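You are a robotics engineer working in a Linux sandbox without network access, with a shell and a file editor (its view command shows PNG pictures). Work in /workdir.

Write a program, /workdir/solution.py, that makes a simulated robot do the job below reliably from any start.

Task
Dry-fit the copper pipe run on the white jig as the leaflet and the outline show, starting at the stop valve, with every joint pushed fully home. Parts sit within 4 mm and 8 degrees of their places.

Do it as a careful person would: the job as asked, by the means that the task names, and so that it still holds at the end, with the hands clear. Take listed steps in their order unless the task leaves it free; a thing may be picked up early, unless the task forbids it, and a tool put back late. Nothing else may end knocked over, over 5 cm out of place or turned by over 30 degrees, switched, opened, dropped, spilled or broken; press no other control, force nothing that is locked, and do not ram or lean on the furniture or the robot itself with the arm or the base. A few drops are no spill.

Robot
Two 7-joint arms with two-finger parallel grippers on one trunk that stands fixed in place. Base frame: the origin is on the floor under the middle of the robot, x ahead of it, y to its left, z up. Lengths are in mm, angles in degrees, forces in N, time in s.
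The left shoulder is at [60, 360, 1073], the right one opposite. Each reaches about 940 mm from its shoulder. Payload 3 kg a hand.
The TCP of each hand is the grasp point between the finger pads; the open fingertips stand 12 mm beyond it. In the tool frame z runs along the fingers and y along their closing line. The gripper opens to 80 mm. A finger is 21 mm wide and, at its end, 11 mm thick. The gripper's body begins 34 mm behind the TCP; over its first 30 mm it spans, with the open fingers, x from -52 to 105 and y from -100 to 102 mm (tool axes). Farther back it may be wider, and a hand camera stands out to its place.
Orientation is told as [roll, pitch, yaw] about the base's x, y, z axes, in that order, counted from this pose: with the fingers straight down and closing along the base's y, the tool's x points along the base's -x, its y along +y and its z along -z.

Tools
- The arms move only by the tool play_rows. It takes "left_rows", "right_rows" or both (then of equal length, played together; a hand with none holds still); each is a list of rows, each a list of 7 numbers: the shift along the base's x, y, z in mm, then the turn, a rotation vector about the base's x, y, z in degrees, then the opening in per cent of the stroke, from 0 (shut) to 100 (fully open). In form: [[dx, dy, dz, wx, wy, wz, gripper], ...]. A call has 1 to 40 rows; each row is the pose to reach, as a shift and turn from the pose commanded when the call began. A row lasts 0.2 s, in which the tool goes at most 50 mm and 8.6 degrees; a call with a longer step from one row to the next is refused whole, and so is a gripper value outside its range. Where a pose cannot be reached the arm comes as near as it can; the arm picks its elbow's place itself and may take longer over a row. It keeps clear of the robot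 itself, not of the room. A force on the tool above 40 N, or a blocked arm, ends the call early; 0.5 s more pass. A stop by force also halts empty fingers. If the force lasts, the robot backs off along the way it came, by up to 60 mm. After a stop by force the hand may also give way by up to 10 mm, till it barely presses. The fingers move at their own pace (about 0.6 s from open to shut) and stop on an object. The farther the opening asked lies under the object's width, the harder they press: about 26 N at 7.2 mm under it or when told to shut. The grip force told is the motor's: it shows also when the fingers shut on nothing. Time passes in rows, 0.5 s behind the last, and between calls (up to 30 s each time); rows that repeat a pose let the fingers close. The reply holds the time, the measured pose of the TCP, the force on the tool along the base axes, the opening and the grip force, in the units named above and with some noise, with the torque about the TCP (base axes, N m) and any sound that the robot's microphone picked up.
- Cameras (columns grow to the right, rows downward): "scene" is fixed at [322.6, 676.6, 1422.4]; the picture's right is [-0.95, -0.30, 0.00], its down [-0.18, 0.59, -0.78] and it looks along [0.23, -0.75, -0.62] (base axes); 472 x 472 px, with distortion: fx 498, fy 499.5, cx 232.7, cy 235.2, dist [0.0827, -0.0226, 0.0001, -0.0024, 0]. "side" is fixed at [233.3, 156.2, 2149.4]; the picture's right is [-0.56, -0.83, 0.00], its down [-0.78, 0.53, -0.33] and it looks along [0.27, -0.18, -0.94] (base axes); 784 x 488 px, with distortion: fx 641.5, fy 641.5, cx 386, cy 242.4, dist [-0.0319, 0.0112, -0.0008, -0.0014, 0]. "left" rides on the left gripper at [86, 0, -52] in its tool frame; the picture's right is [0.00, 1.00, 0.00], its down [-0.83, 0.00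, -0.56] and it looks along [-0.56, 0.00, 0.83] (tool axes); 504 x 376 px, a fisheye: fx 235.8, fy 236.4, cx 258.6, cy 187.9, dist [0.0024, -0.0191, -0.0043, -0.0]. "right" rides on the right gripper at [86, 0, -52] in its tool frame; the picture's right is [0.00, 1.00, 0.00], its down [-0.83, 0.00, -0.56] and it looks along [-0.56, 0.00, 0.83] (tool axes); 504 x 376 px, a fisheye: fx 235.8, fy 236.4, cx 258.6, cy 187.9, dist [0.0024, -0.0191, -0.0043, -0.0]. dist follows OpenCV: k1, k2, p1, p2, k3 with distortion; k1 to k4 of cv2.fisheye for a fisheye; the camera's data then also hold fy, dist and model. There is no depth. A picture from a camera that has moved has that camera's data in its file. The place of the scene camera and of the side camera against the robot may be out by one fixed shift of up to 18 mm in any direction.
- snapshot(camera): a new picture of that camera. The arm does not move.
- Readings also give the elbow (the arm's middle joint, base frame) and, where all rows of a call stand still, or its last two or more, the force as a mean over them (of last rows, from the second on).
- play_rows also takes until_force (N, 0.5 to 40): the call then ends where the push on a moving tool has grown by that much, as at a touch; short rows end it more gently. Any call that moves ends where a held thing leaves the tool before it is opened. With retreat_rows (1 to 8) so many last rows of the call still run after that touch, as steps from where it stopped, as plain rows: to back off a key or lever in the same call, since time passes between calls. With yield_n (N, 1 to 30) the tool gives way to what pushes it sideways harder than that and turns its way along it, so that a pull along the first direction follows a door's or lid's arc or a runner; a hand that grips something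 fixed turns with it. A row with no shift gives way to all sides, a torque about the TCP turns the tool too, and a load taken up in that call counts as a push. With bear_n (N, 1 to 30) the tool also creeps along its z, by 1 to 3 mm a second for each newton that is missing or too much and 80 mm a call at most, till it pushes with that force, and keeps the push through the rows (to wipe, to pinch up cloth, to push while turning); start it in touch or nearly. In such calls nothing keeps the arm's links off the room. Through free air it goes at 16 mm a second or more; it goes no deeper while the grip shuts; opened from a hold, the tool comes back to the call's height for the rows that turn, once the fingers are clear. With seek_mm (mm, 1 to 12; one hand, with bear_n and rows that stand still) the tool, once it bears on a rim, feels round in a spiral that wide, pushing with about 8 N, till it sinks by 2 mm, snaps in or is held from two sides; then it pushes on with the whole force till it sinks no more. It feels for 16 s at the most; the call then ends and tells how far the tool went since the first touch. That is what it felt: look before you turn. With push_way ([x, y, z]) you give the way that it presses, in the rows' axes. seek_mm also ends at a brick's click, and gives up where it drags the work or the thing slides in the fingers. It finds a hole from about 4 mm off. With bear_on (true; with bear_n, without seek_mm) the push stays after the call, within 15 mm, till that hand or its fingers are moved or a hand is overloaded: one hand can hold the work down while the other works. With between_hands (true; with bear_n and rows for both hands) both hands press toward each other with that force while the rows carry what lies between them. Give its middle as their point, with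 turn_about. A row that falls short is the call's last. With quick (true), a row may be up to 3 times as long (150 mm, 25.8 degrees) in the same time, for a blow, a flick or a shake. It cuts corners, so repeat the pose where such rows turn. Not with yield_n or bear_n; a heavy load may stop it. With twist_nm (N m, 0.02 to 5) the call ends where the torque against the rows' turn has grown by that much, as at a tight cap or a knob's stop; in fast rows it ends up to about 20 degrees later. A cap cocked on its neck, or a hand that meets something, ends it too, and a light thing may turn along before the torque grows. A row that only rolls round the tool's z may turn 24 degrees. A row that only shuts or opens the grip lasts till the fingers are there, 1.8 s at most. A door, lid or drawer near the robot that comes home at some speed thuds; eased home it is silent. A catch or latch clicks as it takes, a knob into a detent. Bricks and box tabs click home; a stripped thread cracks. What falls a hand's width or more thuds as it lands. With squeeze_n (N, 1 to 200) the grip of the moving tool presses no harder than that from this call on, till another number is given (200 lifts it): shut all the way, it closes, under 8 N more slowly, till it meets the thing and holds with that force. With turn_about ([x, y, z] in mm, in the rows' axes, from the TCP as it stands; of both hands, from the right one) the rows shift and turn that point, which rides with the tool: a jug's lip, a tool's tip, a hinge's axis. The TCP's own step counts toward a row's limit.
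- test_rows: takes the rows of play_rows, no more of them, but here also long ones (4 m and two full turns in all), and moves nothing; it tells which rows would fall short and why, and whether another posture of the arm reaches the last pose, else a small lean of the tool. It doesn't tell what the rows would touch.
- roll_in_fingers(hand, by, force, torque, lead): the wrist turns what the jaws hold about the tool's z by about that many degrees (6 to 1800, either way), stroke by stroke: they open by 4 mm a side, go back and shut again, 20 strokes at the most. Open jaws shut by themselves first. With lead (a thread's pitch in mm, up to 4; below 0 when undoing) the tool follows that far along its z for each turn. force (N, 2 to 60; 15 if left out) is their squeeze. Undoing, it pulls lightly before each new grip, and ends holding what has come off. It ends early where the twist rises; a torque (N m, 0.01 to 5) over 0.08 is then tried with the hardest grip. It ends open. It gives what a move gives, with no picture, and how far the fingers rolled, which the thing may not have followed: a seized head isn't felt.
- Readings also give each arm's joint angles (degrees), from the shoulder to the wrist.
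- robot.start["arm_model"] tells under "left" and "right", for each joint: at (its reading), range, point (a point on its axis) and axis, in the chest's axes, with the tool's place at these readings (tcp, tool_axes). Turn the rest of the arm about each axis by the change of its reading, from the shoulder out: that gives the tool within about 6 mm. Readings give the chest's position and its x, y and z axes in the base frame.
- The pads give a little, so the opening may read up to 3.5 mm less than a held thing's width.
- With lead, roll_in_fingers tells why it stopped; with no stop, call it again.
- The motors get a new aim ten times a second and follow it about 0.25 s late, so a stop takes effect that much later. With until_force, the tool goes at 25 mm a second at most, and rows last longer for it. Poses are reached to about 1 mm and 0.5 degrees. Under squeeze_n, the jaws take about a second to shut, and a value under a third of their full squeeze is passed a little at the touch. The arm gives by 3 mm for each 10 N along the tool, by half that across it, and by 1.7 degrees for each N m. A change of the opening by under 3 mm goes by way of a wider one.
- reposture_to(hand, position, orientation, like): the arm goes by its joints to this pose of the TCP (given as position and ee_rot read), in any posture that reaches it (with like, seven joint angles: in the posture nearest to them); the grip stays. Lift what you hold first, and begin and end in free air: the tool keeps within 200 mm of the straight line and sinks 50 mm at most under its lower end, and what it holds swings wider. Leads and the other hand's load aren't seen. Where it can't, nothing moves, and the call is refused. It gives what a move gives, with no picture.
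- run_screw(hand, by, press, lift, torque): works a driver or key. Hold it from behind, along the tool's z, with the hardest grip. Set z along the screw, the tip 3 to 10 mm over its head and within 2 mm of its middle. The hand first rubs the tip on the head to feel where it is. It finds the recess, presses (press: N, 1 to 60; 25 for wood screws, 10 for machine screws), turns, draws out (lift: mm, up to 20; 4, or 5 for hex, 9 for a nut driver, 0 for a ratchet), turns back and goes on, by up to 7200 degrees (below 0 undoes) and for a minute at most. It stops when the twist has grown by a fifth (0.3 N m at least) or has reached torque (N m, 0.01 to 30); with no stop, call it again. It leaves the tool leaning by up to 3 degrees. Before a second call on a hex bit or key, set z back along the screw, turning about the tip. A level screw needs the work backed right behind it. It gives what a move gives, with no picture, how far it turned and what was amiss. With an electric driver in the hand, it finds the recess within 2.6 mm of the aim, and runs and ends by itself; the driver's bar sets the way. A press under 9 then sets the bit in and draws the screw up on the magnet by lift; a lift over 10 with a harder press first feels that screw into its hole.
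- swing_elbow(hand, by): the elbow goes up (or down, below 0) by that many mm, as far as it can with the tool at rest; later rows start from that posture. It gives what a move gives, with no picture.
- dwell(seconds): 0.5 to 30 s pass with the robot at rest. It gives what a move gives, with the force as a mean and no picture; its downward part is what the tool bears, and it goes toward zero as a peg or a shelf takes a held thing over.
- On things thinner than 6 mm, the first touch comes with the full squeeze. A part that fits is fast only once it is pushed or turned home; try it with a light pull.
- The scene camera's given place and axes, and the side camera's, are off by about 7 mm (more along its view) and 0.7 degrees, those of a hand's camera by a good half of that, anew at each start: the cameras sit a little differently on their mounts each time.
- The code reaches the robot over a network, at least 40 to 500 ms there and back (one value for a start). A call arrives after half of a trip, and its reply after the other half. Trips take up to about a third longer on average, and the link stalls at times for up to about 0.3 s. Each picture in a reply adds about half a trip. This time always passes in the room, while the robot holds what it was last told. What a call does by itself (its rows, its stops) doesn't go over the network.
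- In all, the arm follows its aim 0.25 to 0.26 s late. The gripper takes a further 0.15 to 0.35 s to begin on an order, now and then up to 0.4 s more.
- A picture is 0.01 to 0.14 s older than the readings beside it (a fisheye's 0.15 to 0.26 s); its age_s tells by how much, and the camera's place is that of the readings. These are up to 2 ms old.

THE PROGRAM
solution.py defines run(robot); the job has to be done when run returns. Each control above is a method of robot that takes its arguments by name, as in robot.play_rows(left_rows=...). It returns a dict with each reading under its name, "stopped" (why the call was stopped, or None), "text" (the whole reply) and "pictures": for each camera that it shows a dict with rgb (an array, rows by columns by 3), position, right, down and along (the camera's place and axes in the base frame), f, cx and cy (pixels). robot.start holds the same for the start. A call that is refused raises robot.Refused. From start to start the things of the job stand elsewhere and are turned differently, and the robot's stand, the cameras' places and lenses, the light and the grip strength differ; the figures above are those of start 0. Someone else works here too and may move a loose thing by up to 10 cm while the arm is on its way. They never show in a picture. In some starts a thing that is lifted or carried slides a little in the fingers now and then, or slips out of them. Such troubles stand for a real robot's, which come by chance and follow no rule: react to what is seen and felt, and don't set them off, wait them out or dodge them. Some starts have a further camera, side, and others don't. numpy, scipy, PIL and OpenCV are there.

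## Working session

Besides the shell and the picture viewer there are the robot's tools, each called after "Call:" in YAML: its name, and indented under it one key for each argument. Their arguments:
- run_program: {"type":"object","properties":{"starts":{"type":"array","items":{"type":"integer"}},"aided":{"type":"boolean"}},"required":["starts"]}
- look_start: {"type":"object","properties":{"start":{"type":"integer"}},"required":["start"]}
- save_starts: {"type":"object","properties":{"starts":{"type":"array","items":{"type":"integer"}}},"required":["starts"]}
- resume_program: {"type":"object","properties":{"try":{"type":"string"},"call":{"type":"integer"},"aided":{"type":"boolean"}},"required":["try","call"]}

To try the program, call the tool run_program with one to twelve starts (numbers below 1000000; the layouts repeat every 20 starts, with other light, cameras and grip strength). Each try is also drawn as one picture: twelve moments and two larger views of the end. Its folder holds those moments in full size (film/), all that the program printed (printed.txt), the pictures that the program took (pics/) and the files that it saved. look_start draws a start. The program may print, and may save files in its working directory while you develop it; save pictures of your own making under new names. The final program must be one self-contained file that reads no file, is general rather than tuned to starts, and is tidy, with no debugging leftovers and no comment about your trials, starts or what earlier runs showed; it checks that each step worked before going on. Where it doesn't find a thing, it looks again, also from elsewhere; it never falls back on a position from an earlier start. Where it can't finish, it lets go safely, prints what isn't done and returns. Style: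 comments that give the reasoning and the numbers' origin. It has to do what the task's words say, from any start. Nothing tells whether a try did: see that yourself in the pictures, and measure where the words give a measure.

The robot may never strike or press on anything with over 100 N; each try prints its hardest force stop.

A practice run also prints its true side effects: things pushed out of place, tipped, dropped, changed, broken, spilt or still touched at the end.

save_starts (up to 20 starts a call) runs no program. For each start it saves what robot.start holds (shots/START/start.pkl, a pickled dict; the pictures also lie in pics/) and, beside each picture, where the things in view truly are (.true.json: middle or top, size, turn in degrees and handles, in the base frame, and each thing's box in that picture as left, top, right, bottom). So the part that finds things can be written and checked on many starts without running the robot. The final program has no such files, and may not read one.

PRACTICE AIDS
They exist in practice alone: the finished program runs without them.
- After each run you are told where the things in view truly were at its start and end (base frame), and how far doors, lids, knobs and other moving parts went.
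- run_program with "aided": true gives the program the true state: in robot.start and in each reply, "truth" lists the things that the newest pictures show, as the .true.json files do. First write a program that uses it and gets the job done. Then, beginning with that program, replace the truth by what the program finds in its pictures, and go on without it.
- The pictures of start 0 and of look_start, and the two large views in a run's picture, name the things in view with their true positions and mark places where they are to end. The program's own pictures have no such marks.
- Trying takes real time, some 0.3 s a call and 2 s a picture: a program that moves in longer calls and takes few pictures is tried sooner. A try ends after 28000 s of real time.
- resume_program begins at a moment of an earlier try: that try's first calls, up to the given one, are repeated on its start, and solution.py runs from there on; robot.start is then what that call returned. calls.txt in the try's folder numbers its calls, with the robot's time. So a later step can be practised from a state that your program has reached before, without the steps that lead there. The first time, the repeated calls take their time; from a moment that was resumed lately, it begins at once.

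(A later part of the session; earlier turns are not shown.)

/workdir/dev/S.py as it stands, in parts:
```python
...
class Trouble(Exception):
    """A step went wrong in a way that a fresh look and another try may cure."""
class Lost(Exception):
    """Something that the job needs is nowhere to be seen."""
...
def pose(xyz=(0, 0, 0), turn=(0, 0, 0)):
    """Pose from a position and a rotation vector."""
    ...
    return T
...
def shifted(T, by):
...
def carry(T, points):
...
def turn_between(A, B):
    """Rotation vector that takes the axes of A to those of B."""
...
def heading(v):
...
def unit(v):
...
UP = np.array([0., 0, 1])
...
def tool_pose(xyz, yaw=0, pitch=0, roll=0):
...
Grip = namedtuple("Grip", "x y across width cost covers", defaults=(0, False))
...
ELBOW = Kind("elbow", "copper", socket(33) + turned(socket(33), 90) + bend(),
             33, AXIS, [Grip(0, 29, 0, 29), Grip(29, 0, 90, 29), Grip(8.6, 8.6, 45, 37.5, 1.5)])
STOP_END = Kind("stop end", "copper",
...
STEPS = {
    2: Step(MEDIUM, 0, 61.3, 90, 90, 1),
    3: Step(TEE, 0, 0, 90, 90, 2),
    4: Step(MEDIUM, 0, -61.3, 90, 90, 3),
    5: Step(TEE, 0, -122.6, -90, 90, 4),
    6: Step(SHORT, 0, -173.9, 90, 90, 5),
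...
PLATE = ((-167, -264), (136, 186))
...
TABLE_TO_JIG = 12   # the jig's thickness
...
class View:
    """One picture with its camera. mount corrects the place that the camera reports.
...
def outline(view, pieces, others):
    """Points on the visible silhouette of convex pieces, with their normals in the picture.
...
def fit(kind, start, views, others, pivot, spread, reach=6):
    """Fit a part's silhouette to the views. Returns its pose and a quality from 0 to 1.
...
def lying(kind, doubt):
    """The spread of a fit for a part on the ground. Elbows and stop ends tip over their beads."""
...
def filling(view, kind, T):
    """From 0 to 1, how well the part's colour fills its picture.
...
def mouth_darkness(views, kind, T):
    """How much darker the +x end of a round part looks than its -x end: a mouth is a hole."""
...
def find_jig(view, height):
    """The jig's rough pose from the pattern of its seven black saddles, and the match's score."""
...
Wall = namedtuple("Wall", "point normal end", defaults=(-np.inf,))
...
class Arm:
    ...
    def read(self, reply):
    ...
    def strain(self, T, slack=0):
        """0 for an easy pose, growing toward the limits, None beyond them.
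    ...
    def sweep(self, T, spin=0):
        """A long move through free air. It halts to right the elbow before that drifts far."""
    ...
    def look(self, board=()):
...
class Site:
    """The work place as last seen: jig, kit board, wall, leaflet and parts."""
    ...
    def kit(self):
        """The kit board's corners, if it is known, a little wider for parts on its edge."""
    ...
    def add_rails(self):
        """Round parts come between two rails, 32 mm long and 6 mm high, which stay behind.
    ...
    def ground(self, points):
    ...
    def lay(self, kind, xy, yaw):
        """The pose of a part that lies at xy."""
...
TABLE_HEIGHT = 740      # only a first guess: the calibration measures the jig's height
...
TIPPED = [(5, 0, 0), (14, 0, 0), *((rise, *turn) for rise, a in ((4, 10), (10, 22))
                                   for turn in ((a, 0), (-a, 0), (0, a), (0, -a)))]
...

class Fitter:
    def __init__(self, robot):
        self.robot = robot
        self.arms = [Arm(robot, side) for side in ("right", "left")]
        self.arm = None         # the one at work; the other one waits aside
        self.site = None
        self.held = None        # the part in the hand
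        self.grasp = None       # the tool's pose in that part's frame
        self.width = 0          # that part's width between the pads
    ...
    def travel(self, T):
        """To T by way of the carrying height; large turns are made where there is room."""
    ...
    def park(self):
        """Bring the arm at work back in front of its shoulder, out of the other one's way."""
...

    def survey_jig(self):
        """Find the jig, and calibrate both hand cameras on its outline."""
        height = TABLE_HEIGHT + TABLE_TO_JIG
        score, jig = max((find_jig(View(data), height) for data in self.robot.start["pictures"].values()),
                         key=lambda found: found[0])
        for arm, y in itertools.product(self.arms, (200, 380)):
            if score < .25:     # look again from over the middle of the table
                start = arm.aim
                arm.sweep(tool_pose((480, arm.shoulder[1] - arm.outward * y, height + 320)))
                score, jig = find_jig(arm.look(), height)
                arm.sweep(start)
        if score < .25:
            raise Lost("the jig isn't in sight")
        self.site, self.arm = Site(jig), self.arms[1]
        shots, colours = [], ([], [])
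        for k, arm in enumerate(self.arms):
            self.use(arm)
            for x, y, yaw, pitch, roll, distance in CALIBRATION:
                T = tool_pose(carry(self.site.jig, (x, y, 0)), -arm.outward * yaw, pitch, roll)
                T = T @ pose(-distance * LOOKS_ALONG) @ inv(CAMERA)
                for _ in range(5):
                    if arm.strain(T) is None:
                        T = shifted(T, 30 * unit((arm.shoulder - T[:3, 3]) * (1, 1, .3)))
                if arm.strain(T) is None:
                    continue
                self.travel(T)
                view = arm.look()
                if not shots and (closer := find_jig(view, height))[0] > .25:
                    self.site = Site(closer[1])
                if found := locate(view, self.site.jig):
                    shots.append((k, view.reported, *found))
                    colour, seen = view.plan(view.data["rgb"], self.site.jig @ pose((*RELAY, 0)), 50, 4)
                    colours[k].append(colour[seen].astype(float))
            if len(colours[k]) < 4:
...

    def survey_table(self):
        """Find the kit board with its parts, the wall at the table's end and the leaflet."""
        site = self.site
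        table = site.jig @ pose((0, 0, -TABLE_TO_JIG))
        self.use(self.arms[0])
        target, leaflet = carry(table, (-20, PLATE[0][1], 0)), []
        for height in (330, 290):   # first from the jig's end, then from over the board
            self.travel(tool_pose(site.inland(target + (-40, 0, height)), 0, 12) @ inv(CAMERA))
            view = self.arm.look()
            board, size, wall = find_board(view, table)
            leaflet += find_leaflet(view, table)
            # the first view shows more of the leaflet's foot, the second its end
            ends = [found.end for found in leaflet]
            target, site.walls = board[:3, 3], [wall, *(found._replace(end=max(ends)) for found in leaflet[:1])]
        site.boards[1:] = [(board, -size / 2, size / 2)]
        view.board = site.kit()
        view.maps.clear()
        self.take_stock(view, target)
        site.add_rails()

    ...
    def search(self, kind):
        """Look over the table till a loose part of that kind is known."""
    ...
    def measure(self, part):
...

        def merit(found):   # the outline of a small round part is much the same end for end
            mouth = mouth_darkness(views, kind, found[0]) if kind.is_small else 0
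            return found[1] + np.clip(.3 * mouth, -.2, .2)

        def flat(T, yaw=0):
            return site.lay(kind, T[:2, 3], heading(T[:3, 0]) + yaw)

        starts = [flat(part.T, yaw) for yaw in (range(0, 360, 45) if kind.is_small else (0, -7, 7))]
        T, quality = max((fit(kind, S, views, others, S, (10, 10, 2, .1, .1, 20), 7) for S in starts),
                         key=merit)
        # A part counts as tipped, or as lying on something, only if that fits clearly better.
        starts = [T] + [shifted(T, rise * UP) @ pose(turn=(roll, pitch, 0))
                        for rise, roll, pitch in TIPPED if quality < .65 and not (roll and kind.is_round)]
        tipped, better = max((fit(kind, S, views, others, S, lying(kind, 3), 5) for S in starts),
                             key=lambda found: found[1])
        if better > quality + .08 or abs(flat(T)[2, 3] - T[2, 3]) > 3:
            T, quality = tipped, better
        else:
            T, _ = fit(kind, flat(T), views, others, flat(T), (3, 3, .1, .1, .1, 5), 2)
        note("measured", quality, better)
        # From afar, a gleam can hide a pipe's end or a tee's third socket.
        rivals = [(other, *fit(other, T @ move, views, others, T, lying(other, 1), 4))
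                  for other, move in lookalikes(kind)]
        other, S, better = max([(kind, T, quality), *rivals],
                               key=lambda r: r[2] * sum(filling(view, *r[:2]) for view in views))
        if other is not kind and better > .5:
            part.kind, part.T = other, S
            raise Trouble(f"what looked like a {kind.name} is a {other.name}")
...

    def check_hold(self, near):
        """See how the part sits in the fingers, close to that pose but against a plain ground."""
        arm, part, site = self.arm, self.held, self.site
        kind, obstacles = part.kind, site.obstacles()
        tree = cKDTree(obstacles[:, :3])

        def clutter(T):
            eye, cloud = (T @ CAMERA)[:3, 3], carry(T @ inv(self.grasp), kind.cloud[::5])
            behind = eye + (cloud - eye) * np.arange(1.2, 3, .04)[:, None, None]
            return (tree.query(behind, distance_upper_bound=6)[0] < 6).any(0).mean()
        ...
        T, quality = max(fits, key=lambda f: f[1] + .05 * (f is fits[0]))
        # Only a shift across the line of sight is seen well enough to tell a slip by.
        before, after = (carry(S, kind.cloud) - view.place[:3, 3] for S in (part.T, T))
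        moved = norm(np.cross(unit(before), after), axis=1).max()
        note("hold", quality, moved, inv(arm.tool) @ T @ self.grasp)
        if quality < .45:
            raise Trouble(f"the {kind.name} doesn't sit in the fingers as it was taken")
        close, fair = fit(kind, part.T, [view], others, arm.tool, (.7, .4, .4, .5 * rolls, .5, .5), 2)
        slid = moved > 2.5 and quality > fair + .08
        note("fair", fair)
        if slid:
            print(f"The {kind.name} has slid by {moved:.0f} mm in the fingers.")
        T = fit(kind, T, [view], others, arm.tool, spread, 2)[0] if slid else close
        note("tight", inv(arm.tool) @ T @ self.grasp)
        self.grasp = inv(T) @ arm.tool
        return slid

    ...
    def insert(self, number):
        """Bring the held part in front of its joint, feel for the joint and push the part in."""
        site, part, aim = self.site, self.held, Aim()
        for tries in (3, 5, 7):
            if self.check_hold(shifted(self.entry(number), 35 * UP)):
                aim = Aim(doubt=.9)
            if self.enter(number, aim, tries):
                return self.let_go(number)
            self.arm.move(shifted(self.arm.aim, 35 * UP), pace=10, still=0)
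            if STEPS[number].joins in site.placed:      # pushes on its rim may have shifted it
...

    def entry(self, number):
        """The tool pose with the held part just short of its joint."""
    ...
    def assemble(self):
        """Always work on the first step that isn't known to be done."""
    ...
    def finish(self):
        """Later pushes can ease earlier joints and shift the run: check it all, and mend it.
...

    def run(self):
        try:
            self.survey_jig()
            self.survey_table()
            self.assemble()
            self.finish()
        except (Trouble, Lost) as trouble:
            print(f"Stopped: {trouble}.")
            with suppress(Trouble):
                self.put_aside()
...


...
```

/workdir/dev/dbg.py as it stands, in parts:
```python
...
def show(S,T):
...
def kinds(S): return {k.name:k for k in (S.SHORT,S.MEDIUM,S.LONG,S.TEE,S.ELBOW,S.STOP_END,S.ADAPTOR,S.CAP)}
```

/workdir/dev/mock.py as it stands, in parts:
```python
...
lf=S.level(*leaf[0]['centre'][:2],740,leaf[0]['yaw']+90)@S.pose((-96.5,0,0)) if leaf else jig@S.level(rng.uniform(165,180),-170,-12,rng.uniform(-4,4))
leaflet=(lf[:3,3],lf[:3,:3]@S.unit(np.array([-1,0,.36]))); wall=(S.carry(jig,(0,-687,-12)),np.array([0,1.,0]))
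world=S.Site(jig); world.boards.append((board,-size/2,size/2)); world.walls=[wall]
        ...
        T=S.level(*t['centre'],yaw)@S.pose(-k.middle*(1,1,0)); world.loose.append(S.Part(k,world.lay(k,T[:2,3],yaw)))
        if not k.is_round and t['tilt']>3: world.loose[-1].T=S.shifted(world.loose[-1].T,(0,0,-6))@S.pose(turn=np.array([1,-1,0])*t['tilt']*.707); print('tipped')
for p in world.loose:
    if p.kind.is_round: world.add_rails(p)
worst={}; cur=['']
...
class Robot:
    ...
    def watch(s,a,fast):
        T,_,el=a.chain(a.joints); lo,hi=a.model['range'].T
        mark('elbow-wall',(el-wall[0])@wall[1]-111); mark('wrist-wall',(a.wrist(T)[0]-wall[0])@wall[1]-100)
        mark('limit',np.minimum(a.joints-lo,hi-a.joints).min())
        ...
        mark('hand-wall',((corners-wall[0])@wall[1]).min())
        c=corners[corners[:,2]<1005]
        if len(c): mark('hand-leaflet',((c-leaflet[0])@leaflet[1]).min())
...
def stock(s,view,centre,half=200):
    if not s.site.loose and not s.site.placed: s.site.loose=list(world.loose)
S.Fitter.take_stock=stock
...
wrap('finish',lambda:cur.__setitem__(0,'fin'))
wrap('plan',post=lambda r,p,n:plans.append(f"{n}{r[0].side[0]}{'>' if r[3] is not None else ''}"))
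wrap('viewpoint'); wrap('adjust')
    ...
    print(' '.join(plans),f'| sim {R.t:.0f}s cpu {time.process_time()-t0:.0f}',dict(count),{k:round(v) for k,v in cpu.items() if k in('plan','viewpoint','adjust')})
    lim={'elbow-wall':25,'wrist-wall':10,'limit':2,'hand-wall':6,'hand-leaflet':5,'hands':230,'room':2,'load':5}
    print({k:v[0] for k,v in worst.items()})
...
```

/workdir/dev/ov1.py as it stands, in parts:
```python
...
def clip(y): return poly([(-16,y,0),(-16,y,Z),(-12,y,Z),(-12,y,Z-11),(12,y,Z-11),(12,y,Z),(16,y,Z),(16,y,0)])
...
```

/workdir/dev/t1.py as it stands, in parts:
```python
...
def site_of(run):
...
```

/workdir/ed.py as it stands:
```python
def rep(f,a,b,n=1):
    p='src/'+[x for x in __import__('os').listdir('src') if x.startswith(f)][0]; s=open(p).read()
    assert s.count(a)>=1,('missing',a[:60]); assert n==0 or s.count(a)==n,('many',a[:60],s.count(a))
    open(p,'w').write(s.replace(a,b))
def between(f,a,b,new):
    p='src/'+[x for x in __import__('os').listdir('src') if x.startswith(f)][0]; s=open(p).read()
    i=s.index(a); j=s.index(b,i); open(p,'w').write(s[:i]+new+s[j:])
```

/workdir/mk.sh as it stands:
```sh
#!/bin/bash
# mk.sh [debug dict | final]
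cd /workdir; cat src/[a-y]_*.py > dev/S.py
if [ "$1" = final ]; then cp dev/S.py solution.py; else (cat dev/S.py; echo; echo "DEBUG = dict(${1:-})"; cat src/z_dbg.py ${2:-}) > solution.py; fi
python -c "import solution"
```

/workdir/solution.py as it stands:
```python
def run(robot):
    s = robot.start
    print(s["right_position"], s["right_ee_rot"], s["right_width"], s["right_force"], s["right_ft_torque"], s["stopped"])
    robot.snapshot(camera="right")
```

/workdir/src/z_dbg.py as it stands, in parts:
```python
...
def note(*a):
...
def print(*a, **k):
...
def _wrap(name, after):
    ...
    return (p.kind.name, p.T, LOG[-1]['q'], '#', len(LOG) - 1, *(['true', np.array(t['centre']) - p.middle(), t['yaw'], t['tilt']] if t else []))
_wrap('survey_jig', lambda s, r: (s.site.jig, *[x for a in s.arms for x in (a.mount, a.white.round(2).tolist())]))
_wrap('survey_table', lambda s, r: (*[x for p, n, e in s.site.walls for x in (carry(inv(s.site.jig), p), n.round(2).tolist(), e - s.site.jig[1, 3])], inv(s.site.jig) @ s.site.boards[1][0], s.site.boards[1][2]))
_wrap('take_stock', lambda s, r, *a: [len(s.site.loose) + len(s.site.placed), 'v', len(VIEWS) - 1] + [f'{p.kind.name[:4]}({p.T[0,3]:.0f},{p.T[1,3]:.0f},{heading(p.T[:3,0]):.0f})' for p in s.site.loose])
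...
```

```bash
cd /workdir && ./mk.sh && cat > dev/m1.py <<'EOF'
from t1 import *
def cases(runs,name):
    for run in runs:
        f,v,V,L=site_of(run); ks=kinds(S)
        for line in open(f'runs/{run}/trace.txt'):
            m=re.search(r"measure \[\d+\] (.*) \[(.*)\] \S+ # (\d+) true \[(.*)\] (\S+) (\d+)",line)
            if not m or (name and m.group(1) not in name): continue
            k=ks[m.group(1)]; p=np.array(m.group(2).split(),float); T=S.pose(p[:3]); T[:3,:3]=S.Rotation.from_euler('xyz',p[3:],degrees=True).as_matrix()
            i=int(m.group(3)); e=L[i]
            while L[i-1]['who']=='measure' and L[i-1]['views']==e['views']: i-=1
            views=[V[j] for j in e['views']]
            for w in views: w.board=f.site.kit(); w.maps.clear()
            yield run,f,k,L[i]['start'],views,e['others'],S.carry(T,k.middle)+np.array(m.group(4).split(),float),float(m.group(5)),int(m.group(6))
RUNS=['016_start0','016_start3','016_start4','016_start19','021_start3','021_start4','021_start8','021_start18','021_start19','024_start2','025_start22']
def tilt(T): return np.degrees(np.arccos(min(1,T[2,2])))
if __name__=='__main__':
    for run,f,k,T0,views,others,c,yaw,tl in cases(RUNS,sys.argv[1:]):
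        flat=f.site.lay(k,T0[:2,3],S.heading(T0[:3,0])); T,q=S.fit(k,flat,views,others,flat,(10,10,2,.1,.1,20),7); out=[]
        for it in range(3):
            P=T@S.pose(k.middle); T,q2=S.fit(k,T,views,others,P,S.lying(k,3),5 if it==0 else 3); out.append(f'{tilt(T):5.1f} {q2:.2f}')
        print(run,f'true {tl:2d} flat {q:.2f} |',' |'.join(out),show(S,T)[3:5],(c-S.carry(T,k.middle)).round(1))
EOF
python dev/m1.py elbow
```

```text
016_start4 true  0 flat 0.88 |   0.4 0.88 |  0.3 0.89 |  0.4 0.89 [0.3, -0.25] [-0.9 -0.   0.8]
021_start4 true  0 flat 0.87 |   0.9 0.87 |  0.9 0.88 |  1.0 0.89 [0.14, 1.01] [-0.7  0.2  1.1]
021_start4 true  0 flat 0.87 |   1.6 0.88 |  1.7 0.88 |  1.7 0.88 [1.45, -0.82] [-0.5 -0.7  0.1]
021_start8 true 27 flat 0.58 |  26.9 0.86 | 27.8 0.85 | 27.8 0.85 [20.8, -18.83] [-0.2  0.2  0.3]
021_start8 true  0 flat 0.90 |   1.4 0.90 |  1.5 0.91 |  1.4 0.91 [1.02, -0.95] [-0.2  0.6  1. ]
021_start19 true 31 flat 0.67 |  32.8 0.90 | 33.0 0.92 | 33.1 0.91 [29.12, -16.45] [-0.2  0.4  1.2]
021_start19 true  0 flat 0.90 |   0.9 0.90 |  0.8 0.90 |  0.9 0.90 [-0.2, -0.86] [-0.5 -0.2  1.2]
021_start19 true 24 flat 0.75 |  23.1 0.87 | 23.4 0.88 | 23.4 0.88 [16.74, -16.65] [0.2 0.9 0.5]
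024_start2 true  0 flat 0.86 |   1.4 0.84 |  1.5 0.85 |  1.4 0.84 [1.36, 0.33] [ 0.4 -0.6  1.5]
024_start2 true 26 flat 0.67 |  26.1 0.83 | 26.8 0.84 | 26.9 0.84 [16.49, -21.57] [0.5 0.  0.2]
025_start22 true  0 flat 0.89 |   2.4 0.90 |  2.7 0.90 |  2.5 0.90 [0.88, 2.38] [0.2 0.2 0.5]
025_start22 true 11 flat 0.82 |   9.9 0.89 | 10.2 0.89 | 10.2 0.89 [6.64, -7.75] [1.3 0.3 0.3]
025_start22 true 24 flat 0.65 |  17.9 0.82 | 23.7 0.81 | 23.8 0.81 [17.02, -16.91] [ 0.4 -0.1 -0.1]
```

```bash
cd /workdir && cat > /tmp/e.py <<'EOF'
import sys; sys.path.insert(0,'/workdir')
from ed import *
rep('b_','Grip(8.6, 8.6, 45, 37.5, 1.5)','Grip(9.3, 9.3, 45, 37, 1.5)')
between('h_','''        def merit(found):   # the outline''','''        note("measured"''','''        def merit(found):   # the outline of a small round part is much the same end for end
            mouth = mouth_darkness(views, kind, found[0]) if kind.is_small else 0
            return found[1] * filling(views[0], kind, found[0]) ** .5 + np.clip(.3 * mouth, -.2, .2)

        def flat(T, yaw=0, slide=0):
            return site.lay(kind, carry(T, (slide, 0, 0))[:2], heading(T[:3, 0]) + yaw)

        def free(T, reach):
            return fit(kind, T, views, others, T @ pose(kind.middle), lying(kind, 3), reach)

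        starts = [flat(part.T, yaw) for yaw in (range(0, 360, 45) if kind.is_small else (0, -7, 7))]
        starts += [flat(part.T, 0, slide) for slide in (-9, 9) if kind.is_pipe]
        T, quality = max((fit(kind, S, views, others, S, (10, 10, 2, .1, .1, 20), 7) for S in starts),
                         key=merit)
        starts = [T] + [shifted(T, rise * UP) @ pose(turn=(roll, pitch, 0))
                        for rise, roll, pitch in TIPPED if quality < .65 and not (roll and kind.is_round)]
        tipped, better = free(max((free(S, 5) for S in starts), key=lambda found: found[1])[0], 5)
        # A tee's or an elbow's tilt is seen to 3 degrees. A round part counts as tipped, or as
        # lying on something, only if that fits clearly better.
        if (better > quality + .08 or abs(flat(T)[2, 3] - T[2, 3]) > 3
                or not kind.is_round and norm(turn_between(flat(tipped), tipped)) > 5):
            T, quality = tipped, better
        else:
            T, _ = fit(kind, flat(T), views, others, flat(T), (3, 3, .1, .1, .1, 5), 2)
''')
rep('h_','''    def check_hold(self, near):
        """See how the part sits in the fingers, close to that pose but against a plain ground."""''','''    def check_hold(self, near, suspect):
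        """See how the part sits in the fingers, close to that pose but against a plain ground.

        Returns whether it has slid. Unless that is suspected already, the picture must clearly say so.
        """''')
rep('h_','''quality > fair + .08''','''quality > fair + (-.03 if suspect else .08)''')
rep('h_','''self.check_hold(shifted(self.entry(number), 35 * UP)):''','''self.check_hold(shifted(self.entry(number), 35 * UP), suspect=tries > 3):''')
EOF
python /tmp/e.py; ./mk.sh; python - <<'EOF'
s=open('/workdir/dev/mock.py').read()
s=s.replace("leaflet=(lf[:3,3],lf[:3,:3]@S.unit(np.array([-1,0,.36]))); wall=(S.carry(jig,(0,-687,-12)),np.array([0,1.,0]))","leaflet=S.Wall(lf[:3,3],lf[:3,:3]@S.unit(np.array([-1,0,.36])),lf[1,3]-(210 if leaf else 300)); wall=S.Wall(S.carry(jig,(0,-696,-12)),np.array([0,1.,0]))")
s=s.replace("""for p in world.loose:
    if p.kind.is_round: world.add_rails(p)""","world.add_rails()")
s=s.replace("c=corners[corners[:,2]<1005]","c=corners[(corners[:,2]<1005)&(corners[:,1]>leaflet.end)]")
s=s.replace("post=lambda r,p,n:plans.append(f\"{n}{r[0].side[0]}{'>' if r[3] is not None else ''}\")","post=lambda r,p,n,sl=0:plans.append(f\"{n}{r[0].side[0]}{'>' if r[3] is not None else ''}{'/'*(r[1].width==37)}{'!'*sl}\")")
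s=s.replace("'elbow-wall':25","'elbow-wall':30").replace("-111)","-120)").replace("wall[1]-100)","wall[1]-105)").replace("; print('tipped')","")
s=s.replace("s.site.loose=list(world.loose)","s.site.loose=list(world.loose)")
open('/workdir/dev/mock.py','w').write(s)
EOF
cat > dev/mall.sh <<'EOF'
export OMP_NUM_THREADS=1 OPENBLAS_NUM_THREADS=1; mkdir -p /tmp/mk; cd /workdir
echo "$@" | tr ' ' '\n' | xargs -P2 -I{} sh -c 'python dev/mock.py {} > /tmp/mk/{} 2>&1'
for k in "$@"; do cat /tmp/mk/$k | cut -c1-330; done
EOF
time bash dev/mall.sh 2 19 8 10
```

```text
Still running in the background as job /tmp/bash_jobs.1000/b45d0142eac4 (pid 5522).
```

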